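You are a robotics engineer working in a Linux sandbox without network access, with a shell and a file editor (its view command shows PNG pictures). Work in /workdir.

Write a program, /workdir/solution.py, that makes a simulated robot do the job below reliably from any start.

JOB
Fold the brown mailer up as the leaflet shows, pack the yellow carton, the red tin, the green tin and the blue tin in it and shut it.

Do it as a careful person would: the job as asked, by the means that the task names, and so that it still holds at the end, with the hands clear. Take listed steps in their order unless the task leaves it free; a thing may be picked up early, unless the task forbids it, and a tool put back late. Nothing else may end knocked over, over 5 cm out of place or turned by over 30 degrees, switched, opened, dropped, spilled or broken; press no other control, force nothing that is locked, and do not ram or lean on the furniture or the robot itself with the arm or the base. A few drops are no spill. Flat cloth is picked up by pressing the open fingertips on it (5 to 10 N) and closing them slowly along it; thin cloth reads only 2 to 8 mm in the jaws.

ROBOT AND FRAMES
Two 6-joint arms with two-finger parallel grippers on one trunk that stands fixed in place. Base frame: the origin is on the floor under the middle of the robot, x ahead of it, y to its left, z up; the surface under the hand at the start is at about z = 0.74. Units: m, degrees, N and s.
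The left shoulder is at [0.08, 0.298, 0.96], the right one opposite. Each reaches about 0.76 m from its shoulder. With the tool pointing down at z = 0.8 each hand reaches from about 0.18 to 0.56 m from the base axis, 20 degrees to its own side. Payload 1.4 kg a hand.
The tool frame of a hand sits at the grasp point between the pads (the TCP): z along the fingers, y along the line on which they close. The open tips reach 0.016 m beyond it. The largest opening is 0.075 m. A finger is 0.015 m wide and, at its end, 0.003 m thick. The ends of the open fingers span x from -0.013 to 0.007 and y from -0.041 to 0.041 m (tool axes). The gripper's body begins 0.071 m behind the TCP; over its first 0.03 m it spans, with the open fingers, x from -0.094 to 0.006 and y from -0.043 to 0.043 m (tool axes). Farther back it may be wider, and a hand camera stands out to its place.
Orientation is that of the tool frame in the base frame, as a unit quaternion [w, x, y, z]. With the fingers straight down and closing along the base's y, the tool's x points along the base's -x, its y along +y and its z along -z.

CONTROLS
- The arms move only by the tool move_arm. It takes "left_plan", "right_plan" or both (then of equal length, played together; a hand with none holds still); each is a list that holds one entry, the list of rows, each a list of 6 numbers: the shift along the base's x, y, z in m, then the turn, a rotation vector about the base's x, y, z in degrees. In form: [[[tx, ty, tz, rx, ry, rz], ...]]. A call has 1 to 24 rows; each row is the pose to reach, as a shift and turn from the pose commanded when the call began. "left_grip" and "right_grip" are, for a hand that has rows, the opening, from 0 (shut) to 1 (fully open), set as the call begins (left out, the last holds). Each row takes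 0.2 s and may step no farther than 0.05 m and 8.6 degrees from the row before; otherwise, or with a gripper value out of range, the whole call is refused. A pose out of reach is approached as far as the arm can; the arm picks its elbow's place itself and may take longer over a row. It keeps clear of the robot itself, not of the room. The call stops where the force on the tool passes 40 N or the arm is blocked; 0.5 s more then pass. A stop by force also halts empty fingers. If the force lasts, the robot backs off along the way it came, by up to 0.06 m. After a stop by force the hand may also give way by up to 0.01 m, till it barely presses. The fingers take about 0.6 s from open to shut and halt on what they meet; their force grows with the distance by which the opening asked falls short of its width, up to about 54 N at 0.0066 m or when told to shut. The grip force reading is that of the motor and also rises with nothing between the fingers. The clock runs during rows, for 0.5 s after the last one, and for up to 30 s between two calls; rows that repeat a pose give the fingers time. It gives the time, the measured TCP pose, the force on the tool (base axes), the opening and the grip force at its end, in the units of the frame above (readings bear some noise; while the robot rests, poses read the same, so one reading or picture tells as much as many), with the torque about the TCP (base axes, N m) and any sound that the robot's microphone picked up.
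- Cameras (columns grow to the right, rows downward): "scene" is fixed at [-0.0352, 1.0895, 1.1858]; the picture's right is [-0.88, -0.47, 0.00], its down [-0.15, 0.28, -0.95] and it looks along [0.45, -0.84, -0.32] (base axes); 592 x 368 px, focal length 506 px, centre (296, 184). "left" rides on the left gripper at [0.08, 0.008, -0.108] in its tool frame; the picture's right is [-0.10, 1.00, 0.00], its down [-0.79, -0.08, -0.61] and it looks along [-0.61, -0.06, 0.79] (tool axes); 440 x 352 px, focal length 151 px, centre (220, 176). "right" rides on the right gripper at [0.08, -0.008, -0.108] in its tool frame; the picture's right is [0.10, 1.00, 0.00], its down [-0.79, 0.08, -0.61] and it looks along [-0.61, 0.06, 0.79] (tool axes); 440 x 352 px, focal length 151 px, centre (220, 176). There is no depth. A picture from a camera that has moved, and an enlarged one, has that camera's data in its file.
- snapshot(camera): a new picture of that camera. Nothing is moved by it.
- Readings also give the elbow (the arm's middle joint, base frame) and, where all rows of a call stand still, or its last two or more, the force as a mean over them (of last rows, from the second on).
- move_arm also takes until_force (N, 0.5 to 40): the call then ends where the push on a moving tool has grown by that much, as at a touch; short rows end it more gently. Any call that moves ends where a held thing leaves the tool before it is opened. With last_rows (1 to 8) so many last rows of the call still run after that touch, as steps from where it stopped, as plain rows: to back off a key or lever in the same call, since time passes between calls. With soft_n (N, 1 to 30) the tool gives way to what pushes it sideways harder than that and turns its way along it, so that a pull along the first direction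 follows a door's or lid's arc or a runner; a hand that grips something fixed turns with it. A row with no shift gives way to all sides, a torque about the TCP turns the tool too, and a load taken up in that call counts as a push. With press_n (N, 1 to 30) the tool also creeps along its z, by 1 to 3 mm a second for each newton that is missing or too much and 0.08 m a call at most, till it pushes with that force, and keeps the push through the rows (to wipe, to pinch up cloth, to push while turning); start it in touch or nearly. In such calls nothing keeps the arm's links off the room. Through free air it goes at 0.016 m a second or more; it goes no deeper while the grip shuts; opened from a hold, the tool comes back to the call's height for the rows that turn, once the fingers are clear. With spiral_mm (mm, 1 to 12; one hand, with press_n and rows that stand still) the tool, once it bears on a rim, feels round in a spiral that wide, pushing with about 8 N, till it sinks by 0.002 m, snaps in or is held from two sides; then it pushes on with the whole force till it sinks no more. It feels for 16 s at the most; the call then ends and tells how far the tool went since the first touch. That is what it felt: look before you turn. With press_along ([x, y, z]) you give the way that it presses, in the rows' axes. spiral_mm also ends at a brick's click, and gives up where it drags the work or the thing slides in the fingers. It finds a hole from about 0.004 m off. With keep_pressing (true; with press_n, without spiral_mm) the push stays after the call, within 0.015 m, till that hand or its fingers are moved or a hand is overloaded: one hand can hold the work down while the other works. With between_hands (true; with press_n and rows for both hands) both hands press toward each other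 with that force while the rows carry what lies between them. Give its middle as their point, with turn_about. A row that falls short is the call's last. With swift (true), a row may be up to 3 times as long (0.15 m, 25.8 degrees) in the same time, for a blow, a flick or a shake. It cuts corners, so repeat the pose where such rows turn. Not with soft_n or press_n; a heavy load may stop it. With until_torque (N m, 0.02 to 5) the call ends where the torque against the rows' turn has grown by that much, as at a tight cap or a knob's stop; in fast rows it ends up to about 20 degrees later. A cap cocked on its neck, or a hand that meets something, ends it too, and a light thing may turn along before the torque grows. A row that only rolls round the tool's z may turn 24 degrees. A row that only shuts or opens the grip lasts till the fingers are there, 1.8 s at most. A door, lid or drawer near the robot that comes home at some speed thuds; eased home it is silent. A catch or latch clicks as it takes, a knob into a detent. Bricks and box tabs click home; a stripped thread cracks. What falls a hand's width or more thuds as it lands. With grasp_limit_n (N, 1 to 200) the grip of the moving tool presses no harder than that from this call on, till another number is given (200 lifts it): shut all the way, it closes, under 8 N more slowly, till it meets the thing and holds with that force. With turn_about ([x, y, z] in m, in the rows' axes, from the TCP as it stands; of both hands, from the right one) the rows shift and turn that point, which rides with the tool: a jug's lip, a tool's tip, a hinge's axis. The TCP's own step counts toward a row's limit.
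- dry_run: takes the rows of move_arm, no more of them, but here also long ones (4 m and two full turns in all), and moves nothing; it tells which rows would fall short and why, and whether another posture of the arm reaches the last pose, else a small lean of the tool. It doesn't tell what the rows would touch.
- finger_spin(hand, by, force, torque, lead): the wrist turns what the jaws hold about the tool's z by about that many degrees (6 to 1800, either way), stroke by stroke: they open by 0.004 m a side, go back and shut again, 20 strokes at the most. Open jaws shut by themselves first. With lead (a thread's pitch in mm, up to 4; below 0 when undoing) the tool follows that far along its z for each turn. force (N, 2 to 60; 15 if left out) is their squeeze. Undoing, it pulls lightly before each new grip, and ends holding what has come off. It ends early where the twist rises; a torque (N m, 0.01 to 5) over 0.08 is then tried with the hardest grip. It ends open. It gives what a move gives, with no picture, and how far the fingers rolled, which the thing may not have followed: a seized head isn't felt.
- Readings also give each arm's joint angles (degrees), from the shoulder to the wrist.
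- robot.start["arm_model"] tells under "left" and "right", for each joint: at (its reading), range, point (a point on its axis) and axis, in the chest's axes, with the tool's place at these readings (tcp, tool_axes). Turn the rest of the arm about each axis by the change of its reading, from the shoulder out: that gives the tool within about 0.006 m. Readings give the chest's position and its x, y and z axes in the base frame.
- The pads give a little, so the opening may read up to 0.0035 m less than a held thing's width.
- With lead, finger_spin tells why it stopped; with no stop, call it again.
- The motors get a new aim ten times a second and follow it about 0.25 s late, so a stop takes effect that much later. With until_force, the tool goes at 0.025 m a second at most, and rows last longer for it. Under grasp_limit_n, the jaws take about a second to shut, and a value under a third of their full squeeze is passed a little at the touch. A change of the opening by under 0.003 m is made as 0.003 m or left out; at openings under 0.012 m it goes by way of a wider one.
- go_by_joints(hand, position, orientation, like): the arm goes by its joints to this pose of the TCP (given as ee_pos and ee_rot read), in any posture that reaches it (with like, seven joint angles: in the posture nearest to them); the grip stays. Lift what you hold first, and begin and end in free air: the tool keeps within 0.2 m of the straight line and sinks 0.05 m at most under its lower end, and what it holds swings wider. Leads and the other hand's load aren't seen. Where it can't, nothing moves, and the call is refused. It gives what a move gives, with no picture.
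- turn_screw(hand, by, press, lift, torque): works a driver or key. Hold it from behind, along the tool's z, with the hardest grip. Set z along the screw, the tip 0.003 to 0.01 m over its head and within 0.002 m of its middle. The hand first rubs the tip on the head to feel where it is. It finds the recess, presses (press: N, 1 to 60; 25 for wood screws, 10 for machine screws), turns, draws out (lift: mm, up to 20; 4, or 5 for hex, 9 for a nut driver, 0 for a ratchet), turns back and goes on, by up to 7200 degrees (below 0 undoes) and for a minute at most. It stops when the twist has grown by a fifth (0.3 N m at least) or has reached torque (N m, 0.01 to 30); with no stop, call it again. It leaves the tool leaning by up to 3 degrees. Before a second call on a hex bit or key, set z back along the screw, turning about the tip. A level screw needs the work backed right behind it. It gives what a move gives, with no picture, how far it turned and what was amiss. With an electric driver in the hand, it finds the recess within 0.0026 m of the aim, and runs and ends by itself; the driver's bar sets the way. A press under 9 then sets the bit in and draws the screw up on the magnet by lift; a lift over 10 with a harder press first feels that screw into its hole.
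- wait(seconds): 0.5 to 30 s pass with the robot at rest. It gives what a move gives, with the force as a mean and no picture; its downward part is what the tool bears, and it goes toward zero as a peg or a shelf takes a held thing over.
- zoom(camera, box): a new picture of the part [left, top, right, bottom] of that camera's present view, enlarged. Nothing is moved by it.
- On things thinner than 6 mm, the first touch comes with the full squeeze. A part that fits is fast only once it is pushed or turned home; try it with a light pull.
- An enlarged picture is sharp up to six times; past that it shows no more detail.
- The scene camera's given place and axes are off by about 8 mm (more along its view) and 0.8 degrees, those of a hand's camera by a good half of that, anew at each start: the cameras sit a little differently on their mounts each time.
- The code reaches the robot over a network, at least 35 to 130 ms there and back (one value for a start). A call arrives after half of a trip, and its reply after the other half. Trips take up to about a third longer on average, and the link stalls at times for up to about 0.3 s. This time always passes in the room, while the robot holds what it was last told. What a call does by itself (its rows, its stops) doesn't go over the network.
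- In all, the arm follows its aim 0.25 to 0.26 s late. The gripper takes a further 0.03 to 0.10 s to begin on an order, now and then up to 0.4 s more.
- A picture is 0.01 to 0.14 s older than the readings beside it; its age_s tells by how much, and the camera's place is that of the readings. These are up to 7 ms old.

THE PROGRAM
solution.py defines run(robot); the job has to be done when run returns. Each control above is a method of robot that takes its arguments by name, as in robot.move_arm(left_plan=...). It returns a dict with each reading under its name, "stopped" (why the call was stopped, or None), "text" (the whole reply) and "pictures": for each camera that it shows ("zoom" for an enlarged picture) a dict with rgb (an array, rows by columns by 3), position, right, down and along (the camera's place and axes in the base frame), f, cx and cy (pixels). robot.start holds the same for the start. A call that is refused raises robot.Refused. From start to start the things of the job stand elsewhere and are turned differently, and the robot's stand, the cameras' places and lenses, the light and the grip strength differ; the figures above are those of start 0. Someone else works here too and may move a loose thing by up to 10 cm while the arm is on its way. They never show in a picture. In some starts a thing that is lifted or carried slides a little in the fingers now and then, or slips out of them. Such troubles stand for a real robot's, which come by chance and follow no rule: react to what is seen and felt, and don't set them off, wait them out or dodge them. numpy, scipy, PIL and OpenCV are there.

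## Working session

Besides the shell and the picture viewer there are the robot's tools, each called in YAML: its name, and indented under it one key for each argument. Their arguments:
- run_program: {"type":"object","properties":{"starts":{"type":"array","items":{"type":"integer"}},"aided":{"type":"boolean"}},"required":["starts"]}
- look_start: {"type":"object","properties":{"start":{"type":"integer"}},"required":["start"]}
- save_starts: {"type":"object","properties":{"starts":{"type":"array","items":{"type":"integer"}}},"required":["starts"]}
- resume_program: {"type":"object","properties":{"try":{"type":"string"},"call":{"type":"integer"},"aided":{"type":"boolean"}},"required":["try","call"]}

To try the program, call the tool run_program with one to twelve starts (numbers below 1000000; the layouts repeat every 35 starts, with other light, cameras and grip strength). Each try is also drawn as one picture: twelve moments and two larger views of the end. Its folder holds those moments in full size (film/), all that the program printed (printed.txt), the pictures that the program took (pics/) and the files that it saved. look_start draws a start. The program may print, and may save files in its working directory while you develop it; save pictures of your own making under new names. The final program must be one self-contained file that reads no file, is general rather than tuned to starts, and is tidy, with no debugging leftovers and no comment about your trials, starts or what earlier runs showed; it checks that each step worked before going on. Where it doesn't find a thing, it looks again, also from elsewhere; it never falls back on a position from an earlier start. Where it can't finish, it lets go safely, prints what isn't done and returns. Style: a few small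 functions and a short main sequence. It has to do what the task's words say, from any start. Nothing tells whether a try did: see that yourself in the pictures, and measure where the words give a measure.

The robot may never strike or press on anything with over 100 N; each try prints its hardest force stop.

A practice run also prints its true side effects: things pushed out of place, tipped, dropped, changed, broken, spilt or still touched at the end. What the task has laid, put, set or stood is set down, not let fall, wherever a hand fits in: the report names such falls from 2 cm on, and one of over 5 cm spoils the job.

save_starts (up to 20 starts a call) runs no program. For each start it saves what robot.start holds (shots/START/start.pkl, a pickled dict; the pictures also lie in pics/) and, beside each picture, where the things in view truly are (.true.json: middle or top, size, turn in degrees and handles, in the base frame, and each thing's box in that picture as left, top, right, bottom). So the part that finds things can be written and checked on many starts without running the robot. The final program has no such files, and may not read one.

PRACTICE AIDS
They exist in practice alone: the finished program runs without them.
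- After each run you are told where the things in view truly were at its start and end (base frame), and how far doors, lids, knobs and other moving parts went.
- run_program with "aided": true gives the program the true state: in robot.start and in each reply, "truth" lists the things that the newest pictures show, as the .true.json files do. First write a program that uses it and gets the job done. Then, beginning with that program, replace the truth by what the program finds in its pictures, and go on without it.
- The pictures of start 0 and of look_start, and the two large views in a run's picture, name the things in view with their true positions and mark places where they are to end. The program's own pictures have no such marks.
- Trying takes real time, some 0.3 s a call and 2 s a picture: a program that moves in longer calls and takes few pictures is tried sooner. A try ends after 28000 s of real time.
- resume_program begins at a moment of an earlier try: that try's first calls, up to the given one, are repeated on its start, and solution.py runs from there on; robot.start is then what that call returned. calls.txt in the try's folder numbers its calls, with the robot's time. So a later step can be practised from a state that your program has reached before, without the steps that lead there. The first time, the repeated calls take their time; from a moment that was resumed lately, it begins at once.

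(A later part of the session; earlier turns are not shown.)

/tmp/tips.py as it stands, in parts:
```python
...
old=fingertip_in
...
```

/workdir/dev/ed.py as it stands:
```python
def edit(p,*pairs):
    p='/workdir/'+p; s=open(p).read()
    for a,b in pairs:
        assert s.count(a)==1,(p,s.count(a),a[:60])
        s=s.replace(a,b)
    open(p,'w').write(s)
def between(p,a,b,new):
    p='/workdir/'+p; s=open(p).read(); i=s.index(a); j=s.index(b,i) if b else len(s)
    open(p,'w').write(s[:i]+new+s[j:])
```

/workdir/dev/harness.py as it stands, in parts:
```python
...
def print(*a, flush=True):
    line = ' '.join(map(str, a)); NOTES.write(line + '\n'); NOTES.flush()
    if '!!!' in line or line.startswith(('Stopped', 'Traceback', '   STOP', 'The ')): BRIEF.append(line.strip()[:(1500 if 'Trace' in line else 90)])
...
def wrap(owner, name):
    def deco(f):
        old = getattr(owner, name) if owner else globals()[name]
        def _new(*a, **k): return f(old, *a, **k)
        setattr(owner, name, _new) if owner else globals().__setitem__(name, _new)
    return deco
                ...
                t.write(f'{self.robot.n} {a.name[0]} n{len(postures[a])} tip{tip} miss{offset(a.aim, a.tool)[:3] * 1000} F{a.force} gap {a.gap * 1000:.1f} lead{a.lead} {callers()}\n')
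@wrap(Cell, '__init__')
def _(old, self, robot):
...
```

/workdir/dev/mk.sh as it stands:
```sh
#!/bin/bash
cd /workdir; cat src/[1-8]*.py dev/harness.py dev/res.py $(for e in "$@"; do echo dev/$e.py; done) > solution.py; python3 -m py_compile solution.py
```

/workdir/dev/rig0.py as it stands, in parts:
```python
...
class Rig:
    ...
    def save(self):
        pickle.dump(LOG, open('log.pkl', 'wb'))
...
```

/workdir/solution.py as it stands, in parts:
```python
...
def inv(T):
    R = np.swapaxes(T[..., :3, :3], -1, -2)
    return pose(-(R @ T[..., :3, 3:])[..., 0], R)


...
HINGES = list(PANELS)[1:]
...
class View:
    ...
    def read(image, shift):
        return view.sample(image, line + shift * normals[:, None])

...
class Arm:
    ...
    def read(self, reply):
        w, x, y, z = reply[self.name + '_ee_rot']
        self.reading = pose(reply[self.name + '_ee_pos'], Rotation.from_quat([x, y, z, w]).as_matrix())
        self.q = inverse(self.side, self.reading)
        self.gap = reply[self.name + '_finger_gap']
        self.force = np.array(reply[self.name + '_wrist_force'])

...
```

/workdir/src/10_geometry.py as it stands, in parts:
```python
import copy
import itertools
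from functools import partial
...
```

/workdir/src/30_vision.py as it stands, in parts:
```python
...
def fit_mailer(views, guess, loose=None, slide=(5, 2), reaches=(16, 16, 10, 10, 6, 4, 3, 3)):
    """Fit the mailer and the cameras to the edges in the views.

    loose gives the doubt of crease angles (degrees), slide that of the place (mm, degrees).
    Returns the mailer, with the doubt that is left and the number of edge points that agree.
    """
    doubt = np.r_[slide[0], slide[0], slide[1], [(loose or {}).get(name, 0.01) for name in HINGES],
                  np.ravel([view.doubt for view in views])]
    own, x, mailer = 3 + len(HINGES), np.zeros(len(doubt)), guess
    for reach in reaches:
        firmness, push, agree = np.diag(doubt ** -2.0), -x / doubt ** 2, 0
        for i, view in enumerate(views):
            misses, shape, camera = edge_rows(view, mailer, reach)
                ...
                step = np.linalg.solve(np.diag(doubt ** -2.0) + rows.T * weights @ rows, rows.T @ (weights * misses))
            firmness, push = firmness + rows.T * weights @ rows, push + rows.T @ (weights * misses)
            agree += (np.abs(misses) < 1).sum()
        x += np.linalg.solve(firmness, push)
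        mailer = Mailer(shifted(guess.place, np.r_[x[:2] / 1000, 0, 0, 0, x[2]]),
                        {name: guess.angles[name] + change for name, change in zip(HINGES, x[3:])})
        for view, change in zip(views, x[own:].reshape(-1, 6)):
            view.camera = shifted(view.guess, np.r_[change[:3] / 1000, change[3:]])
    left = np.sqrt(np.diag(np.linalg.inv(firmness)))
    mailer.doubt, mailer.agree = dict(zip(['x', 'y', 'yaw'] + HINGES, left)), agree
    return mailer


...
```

```bash
cd /workdir; cat src/40_arm.py src/60_calibrate.py; wc -l src/*.py; cat src/[1-8]*.py | awk '{ if (length($0)>130) n++; if (length($0)>m) m=length($0) } END {print n, m}'
```

```text
# ---------------------------------------------------------------- one arm: its true pose and the room it takes

TIP, TIP_HALF = np.array([-0.001, 0, 0.016]), np.array([0.008, 0.003, 0])
FULL_GAP = 0.075
SOFTNESS = np.array([0.12, 0.14, 0.22, 2.6, 2.8, 2.5])  # degrees that a joint gives way for each N m
LEAST_ELBOW = 34  # a straighter arm strays from its way
MOST_LEAD = np.array([0.7, 0.8, 1.0, 4.5, 4.5, 3.0])


def finger_balls():
    """Balls (x, y, z, radius) that fill one finger, with its pad on y = 0."""
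    balls = []
    for up, thick, wide in [(2, 4, 13), (6, 4, 17), (10, 4, 20), (15, 5, 25), (20, 5, 29), (26, 6, 34), (33, 8, 40),
                            (42, 12, 48), (53, 17, 60), (68, 22, 95)]:
        count = int(np.ceil((wide - thick) / max(thick, 5))) + 1
        balls += [(x, max(thick / 2 - 1, 0), 16 - up, thick / 2) for x in np.linspace(6 - thick / 2, 6 - wide + thick / 2, count)]
    return np.array(balls) / 1000


FINGER = finger_balls()
HAND = np.array([(x, y, -76, 14) for x in (-8, -32, -56, -80) for y in (-26, 0, 26)]
                + [(-44, 0, z, 31) for z in (-105, -135, -165)] + [(-80, 0, -100, 16), (90, 0, -120, 22)]
                + [(x, 0, -120, 11) for x in (0, 20, 40, 60)]) / 1000


def hand_balls(gap):
    finger = FINGER + [0, gap / 2, 0, 0]
    return np.vstack([finger, finger * [1, -1, 1, 1], HAND])


class Arm:
    """The motors' readings of an arm, and the corrections that turn them into its true pose."""

    def __init__(self, name, start):
        self.name, self.side = name, SIDE[name]
        self.read(start)
        self.slacken()
        self.command = self.reading
        self.mount = inv(self.reading) @ stated_pose(start['pictures'][name])
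        self.eye = self.mount
        self.errors = np.zeros(18)
        self.load = np.zeros((0, 4))

    def slacken(self):
        """Aim at where the arm is, with no push."""
        self.goal, self.lead, self.push, self.push_at = self.q, np.zeros(6), np.zeros(3), TIP

    def read(self, reply):
        w, x, y, z = reply[self.name + '_ee_rot']
        self.reading = pose(reply[self.name + '_ee_pos'], Rotation.from_quat([x, y, z, w]).as_matrix())
        self.q = inverse(self.side, self.reading)
        self.gap = reply[self.name + '_finger_gap']
        self.force = np.array(reply[self.name + '_wrist_force'])

    def ends(self, errors):
        """Corrections at the shoulder and at the hand."""
        shoulder = pose([0.06, 0.3 * self.side, 0.96])
        return shoulder @ small(errors[6:12]) @ inv(shoulder), small(errors[12:]) @ self.mount @ inv(self.eye)

    def tool_at(self, q, errors=None):
        errors = self.errors if errors is None else errors
        base, hand = self.ends(errors)
        return base @ forward(self.side, q + errors[:6])[0] @ hand

    def joints_for(self, tools):
        base, hand = self.ends(self.errors)
        return inverse(self.side, inv(base) @ tools @ inv(hand)) - self.errors[:6]

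    @property
    def tool(self):
        return self.tool_at(self.q)

    @property
    def aim(self):
        return self.tool_at(self.goal)

    @property
    def tip(self):
        return apply(self.tool, TIP)

    @property
    def camera(self):
        return self.tool @ self.eye

    @property
    def parked(self):
        return pose([0.27, 0.35 * self.side - 0.04, 0.98], rot(Z, -55 * self.side) @ DOWN)

    def parked_balls(self):
        return coarse(self.balls(self.joints_for(self.parked)))

    def commands(self, q):
        """Poses to ask for, so that the soft joints stand at q while the hand exerts its push."""
        points = forward(self.side, q[:, None] + np.eye(7, 6) * 0.01)[0] @ np.r_[self.push_at, 1]
        torques = (points[:, :6, :3] - points[:, 6:, :3]) @ self.push / np.radians(0.01)
        q = q + self.lead + SOFTNESS * torques
        return forward(self.side, q + np.maximum(LEAST_ELBOW - q[:, 2:3], 0) * [0, -0.49, 1, -0.51, 0, 0])[0]

    def balls(self, q, gap=None):
        """Centres and radii of balls that fill the hand and the arm at joint angles q."""
        tools, joints = self.tool_at(q), forward(self.side, q + self.errors[:6])[1]
        hand = np.vstack([hand_balls(self.gap if gap is None else gap), self.load])
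        centres = [hand[:, :3] @ np.swapaxes(tools[..., :3, :3], -1, -2) + tools[..., None, :3, 3]]
        radii = [hand[:, 3]]
        for i, (count, radius) in enumerate([(4, 0.042), (7, 0.037), (2, 0.035)]):
            share = np.linspace(0 if i else 0.3, 1, count, endpoint=False)[:, None]
            centres.append(joints[..., i, None, :] * (1 - share) + joints[..., i + 1, None, :] * share)
            radii.append([radius] * count)
        motor = unit(np.cross(joints[..., 3, :] - joints[..., 2, :], arm_plane(self.side, q[..., 0])[1]))
        centres.append((joints[..., 3, :] + 0.052 * motor)[..., None, :])
        return np.concatenate(centres, -2), np.concatenate(radii + [[0.038]])


def box_distance(points, low, high):
    return np.linalg.norm(np.maximum(np.maximum(np.array(low) - points, points - np.array(high)), 0), axis=-1)


def ball_gaps(first, second):
    """Least gap between each posture's balls and a second, fixed set of balls."""
    (centres, radii), (others, sizes) = first, second
    square = dot(centres, centres)[..., None] + dot(others, others) - 2 * centres @ others.T
    return (np.sqrt(np.maximum(square, 0)) - sizes - radii[:, None]).min((-1, -2))


def coarse(balls):
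    """The same balls without most of the small ones in the fingers."""
    centres, radii = balls
    keep = (radii > 0.005) | (np.arange(len(radii)) % 4 == 0)
    return centres[..., keep, :], np.maximum(radii[keep], 0.006)


# ---------------------------------------------------------------- learning where the hands truly are

FINGERTIPS = np.array([[0.005, 0.0394, 0.0155], [0.005, -0.0394, 0.0155]])
ERROR_SIZES = np.array([2, 2, 2, 3, 3, 3, 8, 8, 8, 1, 1, 1, 8, 8, 8, 0.5, 0.5, 0.5])
WIDE_REACHES = (25, 25, 16, 8, 8, 6, 4, 3, 3)


def viewpoints(cell, arm):
    """Postures from which the hand's camera sees much of the flat blank."""
    draw = cell.random.uniform
    tools = np.array([cell.mailer.place @ pose([draw(-0.08, 0.15), draw(-0.08, 0.18) * arm.side, draw(0.1, 0.19)],
                                               rot(Y, draw(-30, 25)) @ rot(X, draw(-45, 15) * arm.side)
                                               @ rot(Z, draw(-100, 100)) @ DOWN) for _ in range(1500)])
    joints = arm.joints_for(tools)
    local = inv(tools @ arm.eye) @ cell.mailer.place @ np.c_[EDGE_POINT[~EDGE_CREASE], np.ones((~EDGE_CREASE).sum())].T
    seen = ((np.abs(local[:, 0]) < 1.3 * local[:, 2]) & (local[:, 1] > -local[:, 2]) & (local[:, 1] < 0)).mean(1)
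    joints = joints[(joint_room(joints) > 8) & (joints[:, 2] > 40) & (seen > 0.4)][:200]
    return joints[cell.gaps(arm, joints) > 0.05]


def tour(arm, joints, count):
    """Some of these postures, as unlike each other as may be, in a short order."""
    if not len(joints):
        raise Failed(f'the {arm.name} hand has no room to look at the mailer')
    chosen = [joints[np.linalg.norm(joints - arm.q, axis=1).argmin()]]
    while len(chosen) < count:
        chosen.append(joints[np.linalg.norm((joints[:, None] - chosen) * [2, 1, 1, 1, 1.5, 0.6], axis=2).min(1).argmax()])
    ordered = [chosen.pop(0)]
    while chosen:
        ordered.append(chosen.pop(int(np.abs(np.array(chosen) - ordered[-1]).max(1).argmin())))
    return ordered


def fit_arms(cell, sightings):
    """Fit both arms' errors and the blank's place to sightings (arm, joints, camera pose on the blank)."""
    arms, guess = list(cell.arms.values()), cell.mailer.place

    def place(x):
        return shifted(guess, np.r_[x[:2] / 1000, 0, 0, 0, x[2]])

    def misses(x):
        errors = dict(zip(arms, x[3:].reshape(2, -1)))
        rows = [offset(arm.tool_at(q, errors[arm]), place(x) @ camera @ inv(arm.eye)) * np.repeat([1000, 7], 3)
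                for arm, q, camera in sightings]
        return np.r_[np.ravel(rows), x[:3] / 30, x[3:] / np.tile(ERROR_SIZES, 2)]

    fit = least_squares(misses, np.r_[0, 0, 0, arms[0].errors, arms[1].errors], loss='soft_l1', f_scale=2, max_nfev=12)
    for arm, errors in zip(arms, fit.x[3:].reshape(2, -1)):
        arm.errors = errors
    cell.mailer = Mailer(place(fit.x))


def fingertip_in(view, expected):
    """The pixel of the grey fingertip that points up against the brown card near the expected pixel."""
    brown = view.rgb[..., 0] - view.rgb[..., 2]
    finger = (view.warmth > -0.1) & (brown < 0.3 * np.percentile(brown, 70)) & (view.rgb.mean(2) < 195)
    _, labels = cv2.connectedComponents(cv2.morphologyEx(finger.astype(np.uint8), cv2.MORPH_OPEN, np.ones((5, 5))))
    bottom = labels[-2][labels[-2] > 0]
    if not len(bottom):
        return None
    rows, columns = np.nonzero(labels == np.bincount(bottom).argmax())
    top, middle = rows.min(), int(columns[rows <= rows.min() + 4].mean())
    if np.hypot(middle - expected[0], top - expected[1]) > 100 or top < 12 or not 20 < middle < brown.shape[1] - 20:
        return None
    patch = brown[top - 10:top + 12, middle - 16:middle + 17]
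    card, grey = np.median(patch[:5]), np.median(patch[-5:, 14:19])
    if card < grey + 35:
        return None
    cover = np.clip((card - patch) / (card - grey) * 1.6 - 0.3, 0, 1)
    depth = cover.sum(0).max()
    end = cover[len(cover) - int(depth):][:6].sum(0)
    return np.array([middle - 16 + end @ np.arange(len(end)) / end.sum(), top + 11.2 - depth])


def eye_by_fingertips(cell, arm):
    """The camera's place on the hand, by where it sees the open fingertips against the card, or None."""
    rays = []
    for tip in FINGERTIPS:
        local = apply(inv(arm.mount), tip)
        u, v = 151 * local[:2] / local[2] + [220, 176]
        view = cell.view(arm, [u - 40, v - 32, u + 40, v + 32])
        view.camera = arm.mount
        pixel = fingertip_in(view, view.project(tip))
        if pixel is None:
            return None
        rays.append(unit(view.rays(pixel)))
    aside = [np.eye(3) - np.outer(ray, ray) for ray in rays]
    return np.linalg.solve(sum(aside), sum(a @ tip for a, tip in zip(aside, FINGERTIPS)))


def find_fingertips(cell, arm):
    """Correct the camera's place on the hand, once two looks at the fingertips agree. Tells whether they did."""
    around, eyes = np.vstack([FINGERTIPS + 0.015 * way for way in (X, -X, Y, -Y)]), []
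    joints = viewpoints(cell, arm)
    bare = [np.isinf(cell.mailer.hits(apply(tool, arm.eye[:3, 3]), apply(tool, around)).min(1)).sum() for tool in arm.tool_at(joints)]
    for q in joints[np.lexsort([np.abs(joints - arm.q).max(1), bare])[:10]]:
        cell.travel(arm, arm.tool_at(q), FULL_GAP)
        eye = eye_by_fingertips(cell, arm)
        if eye is not None:
            alike = [other for other in eyes if np.linalg.norm(other - eye) < 0.0012]
            if alike:
                arm.eye = pose(np.mean(alike + [eye], 0), arm.mount[:3, :3])
                return True
            eyes.append(eye)
    return False


def learn_arms(cell):
    """Look at the flat blank from many postures, and so learn the errors of both arms. Returns the views, or none if that failed."""
    sightings, views = [], []
    for arm in cell.arms.values():
        for q in tour(arm, viewpoints(cell, arm), 9):
            cell.travel(arm, arm.tool_at(q), FULL_GAP)
            view = cell.view(arm, doubt=(15, 4))
            rough = find_blank([view], angle(*cell.mailer.place[[1, 0], 0]) + np.arange(-10, 11, 2))[0]
            if fit_mailer([view], rough, slide=(0.01, 0.01)).agree > 100:
                sightings.append((arm, arm.q, inv(rough.place) @ view.camera))
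                views.append(view)
                fit_arms(cell, sightings)
        learnt = sum(sighting[0] is arm for sighting in sightings) >= 5 and find_fingertips(cell, arm)
        cell.park(arm)
        if not learnt:
            return []
    for view, (*_, camera) in zip(views, sightings):
        view.camera = cell.mailer.place @ camera
    return views


def survey(cell, pictures):
    """Find the blank, the table and the leaflet roughly in a picture of each camera, and learn the cameras' tints."""
    views = {name: View(picture, Tint()) for name, picture in pictures.items()}
    blank = find_blank(views.values())[0]
    cell.tints = {name: Tint(view, blank) for name, view in views.items()}
    views = [View(picture, cell.tints[name], doubt=(8, 0.8) if name == 'scene' else (15, 4)) for name, picture in pictures.items()]
    blank, share = find_blank(views)
    if share < 0.3:
        raise Failed('the flat mailer is nowhere to be seen')
    cell.mailer = fit_mailer(views, blank, slide=(10, 3), reaches=WIDE_REACHES)
    cell.table, cell.leaflet = find_room(views, cell.mailer)


def calibrate(cell):
    """Find the blank, and learn from it the errors of the arms and of the scene camera, provided it lay still."""
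    survey(cell, {name: cell.robot.start['pictures'][name] for name in ('scene', *SIDE)})
    for arm in cell.arms.values():
        cell.park(arm)
    for _ in range(4):
        cell.scene = View(cell.robot.snapshot(camera='scene')['pictures']['scene'], cell.tints['scene'], doubt=(8, 0.8))
        views = learn_arms(cell)
        fit_mailer([cell.scene], cell.mailer, slide=(0.01, 0.01), reaches=WIDE_REACHES)
        now = [cell.scene_view()]
        if views and within(fit_mailer(now, match_silhouette(now, cell.mailer, {})).place, cell.mailer.place, 0.006, 2):
            cell.table, cell.leaflet = find_room(views + [cell.scene] * 3, cell.mailer)
            return
        cell.mailer = find_blank([cell.view(arm) for arm in cell.arms.values()])[0]
    raise Failed('the hands could not be found in their own pictures')
   186 src/10_geometry.py
   123 src/20_mailer.py
   299 src/30_vision.py
   131 src/40_arm.py
   239 src/50_cell.py
   158 src/60_calibrate.py
   269 src/70_strokes.py
   244 src/75_goods.py
   265 src/80_folding.py
    88 src/85_closing.py
   139 src/86_steps.py
   151 src/88_main.py
  2292 total
48 160
```

```bash
cd /workdir; ls; ls *.png dev/*.png 2>/dev/null; ls runs | head -5; ls runs/001*/pics runs/002*/pics | head -30
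```

```text
__pycache__
dev
pics
runs
shots
solution.py
src
src_old
start0
002_start3
003_start3
004_start3
005_start5
006_start3
runs/002_start3/pics:
000_left.json
000_left.png
000_right.json
000_right.png
000_scene.json
000_scene.png
001_zoom.json
001_zoom.png
002_zoom.json
002_zoom.png
003_zoom.json
003_zoom.png
004_zoom.json
004_zoom.png
005_zoom.json
005_zoom.png
006_zoom.json
006_zoom.png
007_zoom.json
007_zoom.png
008_zoom.json
008_zoom.png
009_zoom.json
009_zoom.png
010_zoom.json
010_zoom.pngls: cannot access 'runs/001*/pics': No such file or directory
```

```bash
cd /workdir; python3 - <<'E'
from PIL import Image
im=Image.open('runs/101_start53/pics/000_scene.png'); print(im.size)
import glob
fs=sorted(glob.glob('runs/101_start53/film/*')); print(fs[:3])
im=Image.open(fs[0]).convert('RGB'); print(im.size)
im.crop((0,70,260,368)).resize((780,894),Image.LANCZOS).save('/tmp/a.png')
E
ls pics | head; ls runs/002_start3/pics | wc -l
```

```text
(592, 368)
['runs/101_start53/film/00_0s.png', 'runs/101_start53/film/01_40s.png', 'runs/101_start53/film/02_134s.png']
(640, 400)
26
```

View /tmp/a.png

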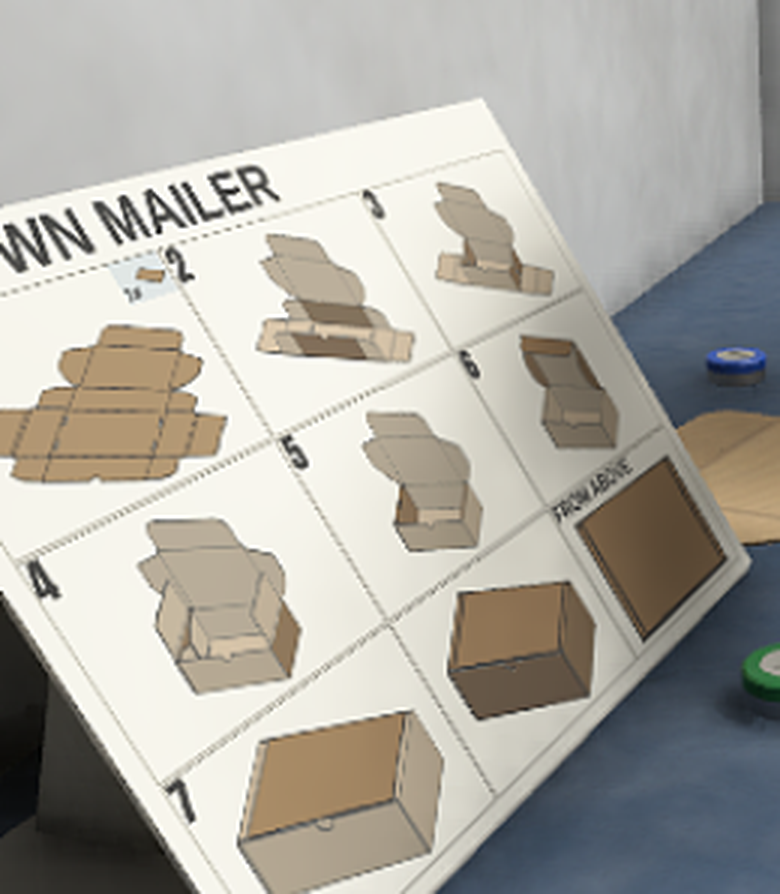

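```bash
cd /workdir; python3 - <<'E'
exec(open('dev/ed.py').read())
edit('src/10_geometry.py', ("import copy\n", '''"""Fold the brown mailer, pack the carton and the three tins in it, and shut it.

The mailer is modelled as hinged panels and fitted to the cameras' pictures; the flat blank also serves to learn
where the hands truly are. Each fold is planned on that model, played, checked by sight, and done anew if it failed.
The main sequence is at the end of the file.
"""
import copy
'''))
E
cat > dev/final.sh <<'E'
#!/bin/sh
cd /workdir; cat src/[1-8]*.py > solution.py; python3 -m py_compile solution.py
E
chmod +x dev/final.sh; dev/final.sh; python3 -m pyflakes solution.py 2>&1 | head; python3 - <<'E'
import ast,re,collections
s=open('/workdir/solution.py').read(); t=ast.parse(s)
names=collections.Counter(re.findall(r'[A-Za-z_]\w*',s))
for n in ast.walk(t):
    if isinstance(n,(ast.FunctionDef,ast.ClassDef)) and names[n.name]<2: print('unused',n.name)
    if isinstance(n,ast.FunctionDef):
        used={x.id for x in ast.walk(n) if isinstance(x,ast.Name) and isinstance(x.ctx,ast.Load)}
        for a in n.args.args:
            if a.arg not in used and a.arg not in('self',): print('unused arg',n.name,a.arg)
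        for x in ast.walk(n):
            if isinstance(x,ast.Name) and isinstance(x.ctx,ast.Store) and x.id not in used and x.id!='_': print('unused var',n.name,x.id)
        if n.end_lineno-n.lineno>26: print('long',n.name,n.end_lineno-n.lineno)
    if isinstance(n,ast.Attribute) and isinstance(n.ctx,ast.Store) and len(re.findall(r'\.'+n.attr+r'\b',s))<2: print('unused attr',n.attr)
for n in t.body:
    if isinstance(n,ast.Assign):
        for x in ast.walk(n.targets[0]):
            if isinstance(x,ast.Name) and names[x.id]<2: print('unused const',x.id)
print(re.findall(r'.*(?:print|open)\(.*',s))
E
grep -n "\.doubt\|\.force\b\|\.agree" solution.py | cut -c1-140
```

```text
python3.13: No module named pyflakes
long fit_mailer 28
long rank 32
unused run
long play 27
unused attr force
["        print('The hands could not be brought clear.')", '        print(f\'Stopped, as {why}. Not done: {", ".join(left)}.\')']
355:        self.doubt = np.repeat(doubt, 3)
444:                  np.ravel([view.doubt for view in views])]
464:    mailer.doubt, mailer.agree = dict(zip(['x', 'y', 'yaw'] + HINGES, left)), agree
669:        self.force = np.array(reply[self.name + '_wrist_force'])
1102:            if fit_mailer([view], rough, slide=(0.01, 0.01)).agree > 100:
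```

```bash
cd /workdir; grep -n "doubt" dev/*.py | grep -v "doubt=" | head -5; python3 - <<'E'
exec(open('dev/ed.py').read())
edit('src/40_arm.py', ("        self.force = np.array(reply[self.name + '_wrist_force'])\n", ""))
edit('src/30_vision.py', ("""    left = np.sqrt(np.diag(np.linalg.inv(firmness)))
    mailer.doubt, mailer.agree = dict(zip(['x', 'y', 'yaw'] + HINGES, left)), agree
""", "    mailer.agree = agree\n"), ("Returns the mailer, with the doubt that is left and the number of edge points that agree.", "Returns the mailer, with the number of edge points that agree."))
edit('dev/harness.py', ("@wrap(Cell, '__init__')", """@wrap(Arm, 'read')
def _(old, self, reply):
    old(self, reply); self.force = np.array(reply[self.name + '_wrist_force'])
@wrap(Cell, '__init__')"""))
E
dev/final.sh; sed -n 1,200p dev/smoke.py | head -50; time V=1 python3 dev/smoke.py 3 2>&1 | tail -3 | cut -c1-1500; cmp solution.py <(cat src/[1-8]*.py) && echo clean
```

```text
"""Runs the whole control flow on a robot that only echoes its commands; no pictures."""
exec(open('/workdir/dev/lib.py').read())
import time
class Echo:
    class Refused(Exception): pass
    def __init__(s, start):
        s.start, s.n, s.T, s.gap, s.cell, s.held = start, 0, {}, {h: 0.075 for h in SIDE}, None, None
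        for h in SIDE:
            w, x, y, z = start[h + '_ee_rot']; s.T[h] = pose(start[h + '_ee_pos'], Rotation.from_quat([x, y, z, w]).as_matrix())
    def move_arm(s, **k):
        s.n += 1; heard = None
        for h in SIDE:
            if h + '_plan' in k:
                rows = np.array(k[h + '_plan'][0]); assert np.isfinite(rows).all() and len(rows) <= 24
                s.T[h] = shifted(s.T[h], rows[-1])
                if h + '_grip' in k:
                    assert 0 <= k[h + '_grip'] <= 1; s.gap[h] = k[h + '_grip'] * 0.075
                    if k.get('grasp_limit_n') == 20: s.gap[h] = s.held.size[1] - 0.001
                    if k.get("grasp_limit_n") == 28: s.gap[h] = 0.0086
                    if k.get("grasp_limit_n") == 40 and s.gap[h] == 0 and sys._getframe(4).f_code.co_name == "squeeze_side": s.gap[h] = 0.0086; heard = "click, click"
        r = {'stopped': None, 'text': '', 'heard': heard}
        for h in SIDE:
            x, y, z, w = Rotation.from_matrix(s.T[h][:3, :3]).as_quat()
            r |= {h + '_ee_pos': s.T[h][:3, 3], h + '_ee_rot': [w, x, y, z], h + '_finger_gap': s.gap[h], h + '_wrist_force': [0, 0, 0]}
        return r
    def wait(s, seconds): assert 0.5 <= seconds <= 30; s.n += 1; return {}
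def wrap(owner, name):
    def deco(f):
        old = getattr(owner, name) if owner else globals()[name]
        def _new(*a, **k): return f(old, *a, **k)
        setattr(owner, name, _new) if owner else globals().__setitem__(name, _new)
    return deco
def calibrate(cell):
    survey(cell, cell.robot.start['pictures'])
    for arm in cell.arms.values(): cell.park(arm)
    for arm in cell.arms.values():
        for q in tour(arm, viewpoints(cell, arm), 9): cell.travel(arm, arm.tool_at(q), FULL_GAP)
        cell.park(arm)
    for n in GOODS:
        if n in TRUTH: cell.items[n] = Item(n, on_table(*TRUTH[n]['centre'][:2], TRUTH[n]['yaw']))
        else: cell.items[n] = Item(n, on_table(0.4, -0.6 + 0.01 * len(n), 0))
Cell.look = lambda self, spans=(): True
PUT = {}
@wrap(None, 'take_item')
def _(old, cell, name, targets):
    cell.robot.held = item = cell.items[name]; put = old(cell, name, targets)
    if put is not None: PUT[name] = (put, item)
    return put
@wrap(None, 'nudge')
def _(old, cell, name):
3 819 calls 126 s: bring[ 390. -100.  -42.], put 12, put 12, purw r4, puf r11, fufw l6/9, ll r12/7, fubw r12/5, srw r10/5, bring[390. -70.   1.], puli l5, puri r5, tilbe l6/5, tilfe l9/4, tirbe r5/7, tirfe r9/2, dewu r12, rls l-7/1, rols l-3/1, tirbe r9/4, tirfe r8/1, rrs r-6/2, rors r-3/4, put 8, put 8, put 3, put 0, bring[360. -70.   0.], ft l12/3, ct l11, flw l6/3, frw r12/5, bring[360. -30. -40.], sl r10
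clean
real	2m7.051s
user	2m1.097s
sys	0m5.167s
```

run_program:
  starts: [20,21,22,23,24,25,26,27,28,29,30,31]
  aided: false

```text
start 20: the program ran to its end; ended at 2447 s after 1346 calls; force stops 0; side effects: none; picture: runs/102_start20/film.png
truly, at the start (base frame, m): brown mailer middle [0.378, -0.047, 0.741], turned -90.0 degrees; yellow carton middle [0.284, -0.276, 0.751], turned 118.0 degrees; brown mailer inside top [0.382, -0.047, 0.743], turned -90.0 degrees; red tin middle [0.355, 0.273, 0.75], turned 96.0 degrees; green tin middle [0.503, 0.165, 0.75], turned -87.0 degrees; blue tin middle [0.626, -0.344, 0.75], turned -69.0 degrees; brown mailer left front ear middle [0.282, 0.081, 0.741], turned to -0.0 degrees (shut 90.0, open 0.0); brown mailer left outer wall middle [0.377, 0.089, 0.741], turned to 0.0 degrees (shut 90.0, open 0.0); brown mailer left wall top middle [0.376, 0.125, 0.741], turned to 0.0 degrees (shut 90.0, open 0.0); brown mailer left inner wall middle [0.376, 0.16, 0.741], turned to 0.0 degrees (shut 90.0, open 0.0); brown mailer right wall top middle [0.379, -0.219, 0.741], turned to 0.0 degrees (shut 90.0, open 0.0); brown mailer right outer wall middle [0.379, -0.183, 0.741], turned to 0.0 degrees (shut 90.0, open 0.0); brown mailer right front ear middle [0.283, -0.176, 0.741], turned to -0.0 degrees (shut 90.0, open 0.0); brown mailer front wall middle [0.281, -0.047, 0.741], turned to 0.0 degrees (shut 90.0, open 0.0); brown mailer right inner wall middle [0.379, -0.254, 0.741], turned to 0.0 degrees (shut 90.0, open 0.0); brown mailer left back ear middle [0.472, 0.083, 0.741], turned to 0.0 degrees (shut 90.0, open 0.0)
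truly, at the end (base frame, m): brown mailer left wall top middle [0.419, 0.045, 0.807], turned to 87.8 degrees (shut 90.0, open 0.0); brown mailer right wall top middle [0.291, -0.11, 0.807], turned to 87.5 degrees (shut 90.0, open 0.0); brown mailer left lid wing middle [0.412, 0.037, 0.78], turned to 95.5 degrees (shut 90.0, open 0.0); brown mailer left outer wall middle [0.421, 0.048, 0.774], turned to 89.6 degrees (shut 90.0, open 0.0); brown mailer left inner wall middle [0.416, 0.042, 0.775], turned to 91.6 degrees (shut 90.0, open 0.0); brown mailer lid middle [0.355, -0.032, 0.804], turned to 90.9 degrees (shut 90.0, open 0.0); brown mailer front wall middle [0.305, 0.009, 0.774], turned to 89.2 degrees (shut 90.0, open 0.0); brown mailer right lid wing middle [0.297, -0.102, 0.78], turned to 93.8 degrees (shut 90.0, open 0.0); brown mailer right outer wall middle [0.289, -0.112, 0.774], turned to 89.6 degrees (shut 90.0, open 0.0); brown mailer right inner wall middle [0.294, -0.107, 0.775], turned to 91.8 degrees (shut 90.0, open 0.0); brown mailer back wall middle [0.404, -0.073, 0.774], turned to 91.2 degrees (shut 90.0, open 0.0); leaflet middle [0.666, 0.357, 0.873], turned -93.0 degrees
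truly, parts that move: brown mailer left front ear turns from 90 (shut) to 0 (open) degrees: -0 at the start, -48.8 to 150.1 on the way, 89.6 at the end; brown mailer left outer wall turns from 90 (shut) to 0 (open) degrees: 0 at the start, -0.2 to 90.8 on the way, 89.6 at the end; brown mailer left wall top turns from 90 (shut) to 0 (open) degrees: 0 at the start, -0.6 to 91.9 on the way, 87.8 at the end; brown mailer left inner wall turns from 90 (shut) to 0 (open) degrees: 0 at the start, -0.1 to 108.9 on the way, 91.6 at the end; brown mailer right wall top turns from 90 (shut) to 0 (open) degrees: 0 at the start, -1.1 to 99.5 on the way, 87.5 at the end; brown mailer right outer wall turns from 90 (shut) to 0 (open) degrees: 0 at the start, -0.2 to 90.4 on the way, 89.6 at the end; brown mailer right front ear turns from 90 (shut) to 0 (open) degrees: -0 at the start, -26.3 to 152.4 on the way, 89.6 at the end; brown mailer front wall turns from 90 (shut) to 0 (open) degrees: 0 at the start, 0 to 152.1 on the way, 89.2 at the end

start 21: the program ran to its end; ended at 2215 s after 1194 calls; force stops 0; side effects: none; picture: runs/102_start21/film.png
truly, at the start (base frame, m): brown mailer middle [0.387, 0.019, 0.741], turned -116.0 degrees; yellow carton middle [0.499, -0.29, 0.751], turned 86.0 degrees; brown mailer inside top [0.39, 0.017, 0.743], turned -116.0 degrees; red tin middle [0.215, 0.176, 0.75], turned 130.0 degrees; green tin middle [0.264, 0.342, 0.75], turned -95.0 degrees; blue tin middle [0.274, -0.274, 0.75], turned 49.0 degrees; brown mailer right outer wall middle [0.327, -0.103, 0.741], turned to 0.0 degrees (shut 90.0, open 0.0); brown mailer right wall top middle [0.311, -0.135, 0.741], turned to 0.0 degrees (shut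 90.0, open 0.0); brown mailer right inner wall middle [0.295, -0.167, 0.741], turned to 0.0 degrees (shut 90.0, open 0.0); brown mailer right front ear middle [0.244, -0.055, 0.741], turned to -0.0 degrees (shut 90.0, open 0.0); brown mailer right back ear middle [0.415, -0.139, 0.741], turned to 0.0 degrees (shut 90.0, open 0.0); brown mailer front wall middle [0.3, 0.061, 0.741], turned to 0.0 degrees (shut 90.0, open 0.0); brown mailer left front ear middle [0.358, 0.176, 0.741], turned to -0.0 degrees (shut 90.0, open 0.0); brown mailer back wall middle [0.473, -0.024, 0.741], turned to -0.0 degrees (shut 90.0, open 0.0); brown mailer right lid wing middle [0.508, -0.171, 0.741], turned to 0.0 degrees (shut 90.0, open 0.0); brown mailer left outer wall middle [0.447, 0.141, 0.741], turned to 0.0 degrees (shut 90.0, open 0.0)
truly, at the end (base frame, m): brown mailer middle [0.354, -0.026, 0.741], turned -130.0 degrees; brown mailer right wall top middle [0.29, -0.103, 0.806], turned to 91.8 degrees (shut 90.0, open 0.0); brown mailer left wall top middle [0.418, 0.051, 0.806], turned to 91.1 degrees (shut 90.0, open 0.0); brown mailer lid middle [0.354, -0.026, 0.804], turned to 90.9 degrees (shut 90.0, open 0.0); brown mailer left lid wing middle [0.412, 0.045, 0.78], turned to 91.0 degrees (shut 90.0, open 0.0); brown mailer right lid wing middle [0.296, -0.096, 0.78], turned to 92.6 degrees (shut 90.0, open 0.0); brown mailer front wall middle [0.304, 0.015, 0.774], turned to 89.2 degrees (shut 90.0, open 0.0); brown mailer tuck flap middle [0.306, 0.013, 0.773], turned to 88.7 degrees (shut 90.0, open 0.0); brown mailer right outer wall middle [0.288, -0.105, 0.774], turned to 89.6 degrees (shut 90.0, open 0.0); brown mailer right inner wall middle [0.292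, -0.1, 0.774], turned to 87.6 degrees (shut 90.0, open 0.0); brown mailer left inner wall middle [0.415, 0.048, 0.774], turned to 88.3 degrees (shut 90.0, open 0.0); brown mailer left outer wall middle [0.42, 0.054, 0.774], turned to 89.6 degrees (shut 90.0, open 0.0); brown mailer back wall middle [0.403, -0.066, 0.774], turned to 91.2 degrees (shut 90.0, open 0.0)
truly, parts that move: brown mailer right outer wall turns from 90 (shut) to 0 (open) degrees: 0 at the start, -0.2 to 90.5 on the way, 89.6 at the end; brown mailer right wall top turns from 90 (shut) to 0 (open) degrees: 0 at the start, -0.3 to 99.4 on the way, 91.8 at the end; brown mailer right inner wall turns from 90 (shut) to 0 (open) degrees: 0 at the start, 0 to 110.6 on the way, 87.6 at the end; brown mailer right front ear turns from 90 (shut) to 0 (open) degrees: -0 at the start, -27.4 to 149.1 on the way, 89.6 at the end; brown mailer right back ear turns from 90 (shut) to 0 (open) degrees: 0 at the start, -43.2 to 157 on the way, 89.6 at the end; brown mailer front wall turns from 90 (shut) to 0 (open) degrees: 0 at the start, 0 to 152.6 on the way, 89.2 at the end; brown mailer left front ear turns from 90 (shut) to 0 (open) degrees: -0 at the start, -50.6 to 152.8 on the way, 89.6 at the end; brown mailer back wall turns from 90 (shut) to 0 (open) degrees: -0 at the start, -0.1 to 151.6 on the way, 91.2 at the end

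start 22: the program ran to its end; ended at 2243 s after 1225 calls; force stops 0; side effects: none; picture: runs/102_start22/film.png
truly, at the start (base frame, m): brown mailer middle [0.372, 0.097, 0.741], turned -107.0 degrees; yellow carton middle [0.558, -0.29, 0.751], turned 75.0 degrees; brown mailer inside top [0.376, 0.096, 0.743], turned -107.0 degrees; red tin middle [0.36, 0.386, 0.75], turned 165.0 degrees; green tin middle [0.547, 0.335, 0.75], turned -111.0 degrees; blue tin middle [0.411, -0.246, 0.75], turned -88.0 degrees; brown mailer right inner wall middle [0.311, -0.101, 0.741], turned to 0.0 degrees (shut 90.0, open 0.0); brown mailer right wall top middle [0.322, -0.067, 0.741], turned to 0.0 degrees (shut 90.0, open 0.0); brown mailer right outer wall middle [0.332, -0.033, 0.741], turned to 0.0 degrees (shut 90.0, open 0.0); brown mailer right back ear middle [0.425, -0.054, 0.741], turned to 0.0 degrees (shut 90.0, open 0.0); brown mailer left front ear middle [0.319, 0.248, 0.741], turned to -0.0 degrees (shut 90.0, open 0.0); brown mailer left outer wall middle [0.412, 0.227, 0.741], turned to 0.0 degrees (shut 90.0, open 0.0); brown mailer right front ear middle [0.243, 0.002, 0.741], turned to -0.0 degrees (shut 90.0, open 0.0); brown mailer front wall middle [0.28, 0.125, 0.741], turned to 0.0 degrees (shut 90.0, open 0.0); brown mailer left wall top middle [0.422, 0.261, 0.741], turned to 0.0 degrees (shut 90.0, open 0.0); brown mailer left inner wall middle [0.433, 0.295, 0.741], turned to 0.0 degrees (shut 90.0, open 0.0)
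truly, at the end (base frame, m): brown mailer middle [0.366, -0.029, 0.741], turned -130.0 degrees; brown mailer left wall top middle [0.429, 0.048, 0.806], turned to 92.3 degrees (shut 90.0, open 0.0); brown mailer left front ear middle [0.402, 0.071, 0.773], turned to 89.6 degrees (shut 90.0, open 0.0); brown mailer left lid wing middle [0.423, 0.04, 0.78], turned to 94.0 degrees (shut 90.0, open 0.0); brown mailer left outer wall middle [0.432, 0.051, 0.774], turned to 89.6 degrees (shut 90.0, open 0.0); brown mailer left inner wall middle [0.427, 0.045, 0.774], turned to 87.1 degrees (shut 90.0, open 0.0); brown mailer right wall top middle [0.302, -0.106, 0.806], turned to 92.2 degrees (shut 90.0, open 0.0); brown mailer lid middle [0.366, -0.029, 0.804], turned to 90.9 degrees (shut 90.0, open 0.0); brown mailer right lid wing middle [0.308, -0.099, 0.78], turned to 92.9 degrees (shut 90.0, open 0.0); brown mailer front wall middle [0.316, 0.012, 0.774], turned to 89.2 degrees (shut 90.0, open 0.0); brown mailer tuck flap middle [0.318, 0.01, 0.773], turned to 88.7 degrees (shut 90.0, open 0.0); brown mailer right outer wall middle [0.3, -0.109, 0.774], turned to 89.6 degrees (shut 90.0, open 0.0); brown mailer right inner wall middle [0.304, -0.104, 0.774], turned to 87.1 degrees (shut 90.0, open 0.0); brown mailer back wall middle [0.414, -0.07, 0.774], turned to 91.2 degrees (shut 90.0, open 0.0)
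truly, parts that move: brown mailer right inner wall turns from 90 (shut) to 0 (open) degrees: 0 at the start, -0.1 to 105.7 on the way, 87.1 at the end; brown mailer right wall top turns from 90 (shut) to 0 (open) degrees: 0 at the start, -3.2 to 99.4 on the way, 92.2 at the end; brown mailer right outer wall turns from 90 (shut) to 0 (open) degrees: 0 at the start, -0.2 to 90.4 on the way, 89.6 at the end; brown mailer right back ear turns from 90 (shut) to 0 (open) degrees: 0 at the start, -32.6 to 154.9 on the way, 89.6 at the end; brown mailer left front ear turns from 90 (shut) to 0 (open) degrees: -0 at the start, -53.3 to 150.5 on the way, 89.6 at the end; brown mailer left outer wall turns from 90 (shut) to 0 (open) degrees: 0 at the start, -0.2 to 90.4 on the way, 89.6 at the end; brown mailer right front ear turns from 90 (shut) to 0 (open) degrees: -0 at the start, -29.1 to 154.6 on the way, 89.6 at the end; brown mailer front wall turns from 90 (shut) to 0 (open) degrees: 0 at the start, 0 to 153.3 on the way, 89.2 at the end

start 23: the program ran to its end; ended at 2269 s after 1294 calls; force stops 0; side effects: none; picture: runs/102_start23/film.png
truly, at the start (base frame, m): brown mailer middle [0.345, -0.115, 0.741], turned -82.0 degrees; yellow carton middle [0.37, -0.457, 0.751], turned 179.0 degrees; brown mailer inside top [0.349, -0.115, 0.743], turned -82.0 degrees; red tin middle [0.254, 0.268, 0.75], turned 46.0 degrees; green tin middle [0.455, 0.148, 0.75], turned 26.0 degrees; blue tin middle [0.491, -0.422, 0.75], turned -145.0 degrees; brown mailer right front ear middle [0.27, -0.257, 0.741], turned to -0.0 degrees (shut 90.0, open 0.0); brown mailer right wall top middle [0.37, -0.285, 0.741], turned to 0.0 degrees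 (shut 90.0, open 0.0); brown mailer right inner wall middle [0.375, -0.32, 0.741], turned to 0.0 degrees (shut 90.0, open 0.0); brown mailer right outer wall middle [0.365, -0.25, 0.741], turned to 0.0 degrees (shut 90.0, open 0.0); brown mailer left wall top middle [0.32, 0.055, 0.741], turned to 0.0 degrees (shut 90.0, open 0.0); brown mailer left inner wall middle [0.315, 0.09, 0.741], turned to 0.0 degrees (shut 90.0, open 0.0); brown mailer left outer wall middle [0.325, 0.019, 0.741], turned to 0.0 degrees (shut 90.0, open 0.0); brown mailer left front ear middle [0.232, -0.002, 0.741], turned to -0.0 degrees (shut 90.0, open 0.0); brown mailer right back ear middle [0.458, -0.229, 0.741], turned to 0.0 degrees (shut 90.0, open 0.0); brown mailer front wall middle [0.25, -0.129, 0.741], turned to 0.0 degrees (shut 90.0, open 0.0)
truly, at the end (base frame, m): brown mailer middle [0.35, -0.028, 0.741], turned -131.0 degrees; brown mailer left wall top middle [0.416, 0.048, 0.807], turned to 85.3 degrees (shut 90.0, open 0.0); brown mailer right wall top middle [0.284, -0.103, 0.806], turned to 91.5 degrees (shut 90.0, open 0.0); brown mailer left front ear middle [0.389, 0.071, 0.773], turned to 89.6 degrees (shut 90.0, open 0.0); brown mailer left lid wing middle [0.41, 0.041, 0.78], turned to 92.7 degrees (shut 90.0, open 0.0); brown mailer lid middle [0.35, -0.028, 0.804], turned to 90.9 degrees (shut 90.0, open 0.0); brown mailer left inner wall middle [0.413, 0.045, 0.775], turned to 94.0 degrees (shut 90.0, open 0.0); brown mailer left outer wall middle [0.418, 0.05, 0.774], turned to 89.6 degrees (shut 90.0, open 0.0); brown mailer front wall middle [0.301, 0.015, 0.774], turned to 89.2 degrees (shut 90.0, open 0.0); brown mailer tuck flap middle [0.304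, 0.013, 0.773], turned to 88.7 degrees (shut 90.0, open 0.0); brown mailer right lid wing middle [0.289, -0.097, 0.78], turned to 89.1 degrees (shut 90.0, open 0.0); brown mailer right outer wall middle [0.282, -0.106, 0.774], turned to 89.6 degrees (shut 90.0, open 0.0); brown mailer right inner wall middle [0.287, -0.1, 0.774], turned to 87.8 degrees (shut 90.0, open 0.0); brown mailer back wall middle [0.398, -0.069, 0.774], turned to 91.2 degrees (shut 90.0, open 0.0); leaflet middle [0.668, 0.314, 0.873], turned -90.0 degrees
truly, parts that move: brown mailer right front ear turns from 90 (shut) to 0 (open) degrees: -0 at the start, -27.7 to 154 on the way, 89.6 at the end; brown mailer right wall top turns from 90 (shut) to 0 (open) degrees: 0 at the start, -3.8 to 99.2 on the way, 91.5 at the end; brown mailer right inner wall turns from 90 (shut) to 0 (open) degrees: 0 at the start, -0.1 to 106.1 on the way, 87.8 at the end; brown mailer right outer wall turns from 90 (shut) to 0 (open) degrees: 0 at the start, -0.2 to 90.4 on the way, 89.6 at the end; brown mailer left wall top turns from 90 (shut) to 0 (open) degrees: 0 at the start, -3.2 to 89.3 on the way, 85.3 at the end; brown mailer left inner wall turns from 90 (shut) to 0 (open) degrees: 0 at the start, -0.1 to 107.6 on the way, 94 at the end; brown mailer left outer wall turns from 90 (shut) to 0 (open) degrees: 0 at the start, -0.2 to 90.6 on the way, 89.6 at the end; brown mailer left front ear turns from 90 (shut) to 0 (open) degrees: -0 at the start, -51 to 154.4 on the way, 89.6 at the end

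start 24: the program ran to its end; ended at 2227 s after 1269 calls; force stops 0; side effects: none; picture: runs/102_start24/film.png
truly, at the start (base frame, m): brown mailer middle [0.418, 0.004, 0.741], turned -83.0 degrees; yellow carton middle [0.571, -0.236, 0.751], turned -164.0 degrees; brown mailer inside top [0.422, 0.005, 0.743], turned -83.0 degrees; red tin middle [0.419, 0.339, 0.75], turned 128.0 degrees; green tin middle [0.507, 0.335, 0.75], turned -109.0 degrees; blue tin middle [0.384, -0.319, 0.75], turned -56.0 degrees; brown mailer right front ear middle [0.339, -0.135, 0.741], turned to -0.0 degrees (shut 90.0, open 0.0); brown mailer front wall middle [0.322, -0.007, 0.741], turned to 0.0 degrees (shut 90.0, open 0.0); brown mailer right outer wall middle [0.435, -0.13, 0.741], turned to 0.0 degrees (shut 90.0, open 0.0); brown mailer left front ear middle [0.307, 0.12, 0.741], turned to -0.0 degrees (shut 90.0, open 0.0); brown mailer right wall top middle [0.439, -0.166, 0.741], turned to 0.0 degrees (shut 90.0, open 0.0); brown mailer right inner wall middle [0.443, -0.201, 0.741], turned to 0.0 degrees (shut 90.0, open 0.0); brown mailer left outer wall middle [0.401, 0.139, 0.741], turned to 0.0 degrees (shut 90.0, open 0.0); brown mailer left wall top middle [0.397, 0.175, 0.741], turned to 0.0 degrees (shut 90.0, open 0.0); brown mailer left inner wall middle [0.392, 0.21, 0.741], turned to 0.0 degrees (shut 90.0, open 0.0); brown mailer right back ear middle [0.528, -0.111, 0.741], turned to 0.0 degrees (shut 90.0, open 0.0)
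truly, at the end (base frame, m): brown mailer middle [0.353, -0.027, 0.741], turned -128.0 degrees; brown mailer left wall top middle [0.415, 0.051, 0.806], turned to 91.7 degrees (shut 90.0, open 0.0); brown mailer right wall top middle [0.291, -0.106, 0.806], turned to 92.1 degrees (shut 90.0, open 0.0); brown mailer right lid wing middle [0.296, -0.1, 0.78], turned to 90.3 degrees (shut 90.0, open 0.0); brown mailer right outer wall middle [0.289, -0.109, 0.774], turned to 89.6 degrees (shut 90.0, open 0.0); brown mailer left lid wing middle [0.409, 0.044, 0.78], turned to 93.3 degrees (shut 90.0, open 0.0); brown mailer left outer wall middle [0.417, 0.054, 0.774], turned to 89.6 degrees (shut 90.0, open 0.0); brown mailer right inner wall middle [0.293, -0.103, 0.774], turned to 87.2 degrees (shut 90.0, open 0.0); brown mailer left inner wall middle [0.413, 0.048, 0.774], turned to 87.7 degrees (shut 90.0, open 0.0); brown mailer back wall middle [0.403, -0.066, 0.774], turned to 91.2 degrees (shut 90.0, open 0.0); brown mailer lid middle [0.353, -0.027, 0.804], turned to 90.9 degrees (shut 90.0, open 0.0); brown mailer front wall middle [0.302, 0.013, 0.774], turned to 89.2 degrees (shut 90.0, open 0.0); brown mailer tuck flap middle [0.305, 0.011, 0.773], turned to 88.7 degrees (shut 90.0, open 0.0); leaflet middle [0.73, 0.431, 0.873], turned -94.0 degrees
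truly, parts that move: brown mailer right front ear turns from 90 (shut) to 0 (open) degrees: -0 at the start, -44.8 to 150.9 on the way, 89.6 at the end; brown mailer front wall turns from 90 (shut) to 0 (open) degrees: 0 at the start, 0 to 151 on the way, 89.2 at the end; brown mailer right outer wall turns from 90 (shut) to 0 (open) degrees: 0 at the start, -0.2 to 90.4 on the way, 89.6 at the end; brown mailer left front ear turns from 90 (shut) to 0 (open) degrees: -0 at the start, -44.8 to 150 on the way, 89.6 at the end; brown mailer right wall top turns from 90 (shut) to 0 (open) degrees: 0 at the start, -3.4 to 99.1 on the way, 92.1 at the end; brown mailer right inner wall turns from 90 (shut) to 0 (open) degrees: 0 at the start, -0.1 to 106.3 on the way, 87.2 at the end; brown mailer left outer wall turns from 90 (shut) to 0 (open) degrees: 0 at the start, -0.2 to 90.4 on the way, 89.6 at the end; brown mailer left wall top turns from 90 (shut) to 0 (open) degrees: 0 at the start, -0.5 to 98.4 on the way, 91.7 at the end

start 25: the program ran to its end; ended at 2240 s after 1241 calls; force stops 0; side effects: none; picture: runs/102_start25/film.png
truly, at the start (base frame, m): brown mailer middle [0.396, -0.016, 0.741], turned -103.0 degrees; yellow carton middle [0.28, -0.338, 0.751], turned -65.0 degrees; brown mailer inside top [0.4, -0.016, 0.743], turned -103.0 degrees; red tin middle [0.416, 0.358, 0.75], turned -10.0 degrees; green tin middle [0.398, 0.469, 0.75], turned 2.0 degrees; blue tin middle [0.373, -0.369, 0.75], turned -147.0 degrees; brown mailer right front ear middle [0.274, -0.119, 0.741], turned to -0.0 degrees (shut 90.0, open 0.0); brown mailer front wall middle [0.303, 0.007, 0.741], turned to 0.0 degrees (shut 90.0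, open 0.0); brown mailer left front ear middle [0.333, 0.132, 0.741], turned to -0.0 degrees (shut 90.0, open 0.0); brown mailer right outer wall middle [0.365, -0.148, 0.741], turned to 0.0 degrees (shut 90.0, open 0.0); brown mailer right wall top middle [0.357, -0.183, 0.741], turned to 0.0 degrees (shut 90.0, open 0.0); brown mailer right inner wall middle [0.349, -0.217, 0.741], turned to 0.0 degrees (shut 90.0, open 0.0); brown mailer left outer wall middle [0.428, 0.117, 0.741], turned to 0.0 degrees (shut 90.0, open 0.0); brown mailer left wall top middle [0.436, 0.152, 0.741], turned to 0.0 degrees (shut 90.0, open 0.0); brown mailer left inner wall middle [0.444, 0.186, 0.741], turned to 0.0 degrees (shut 90.0, open 0.0); brown mailer right back ear middle [0.459, -0.163, 0.741], turned to 0.0 degrees (shut 90.0, open 0.0)
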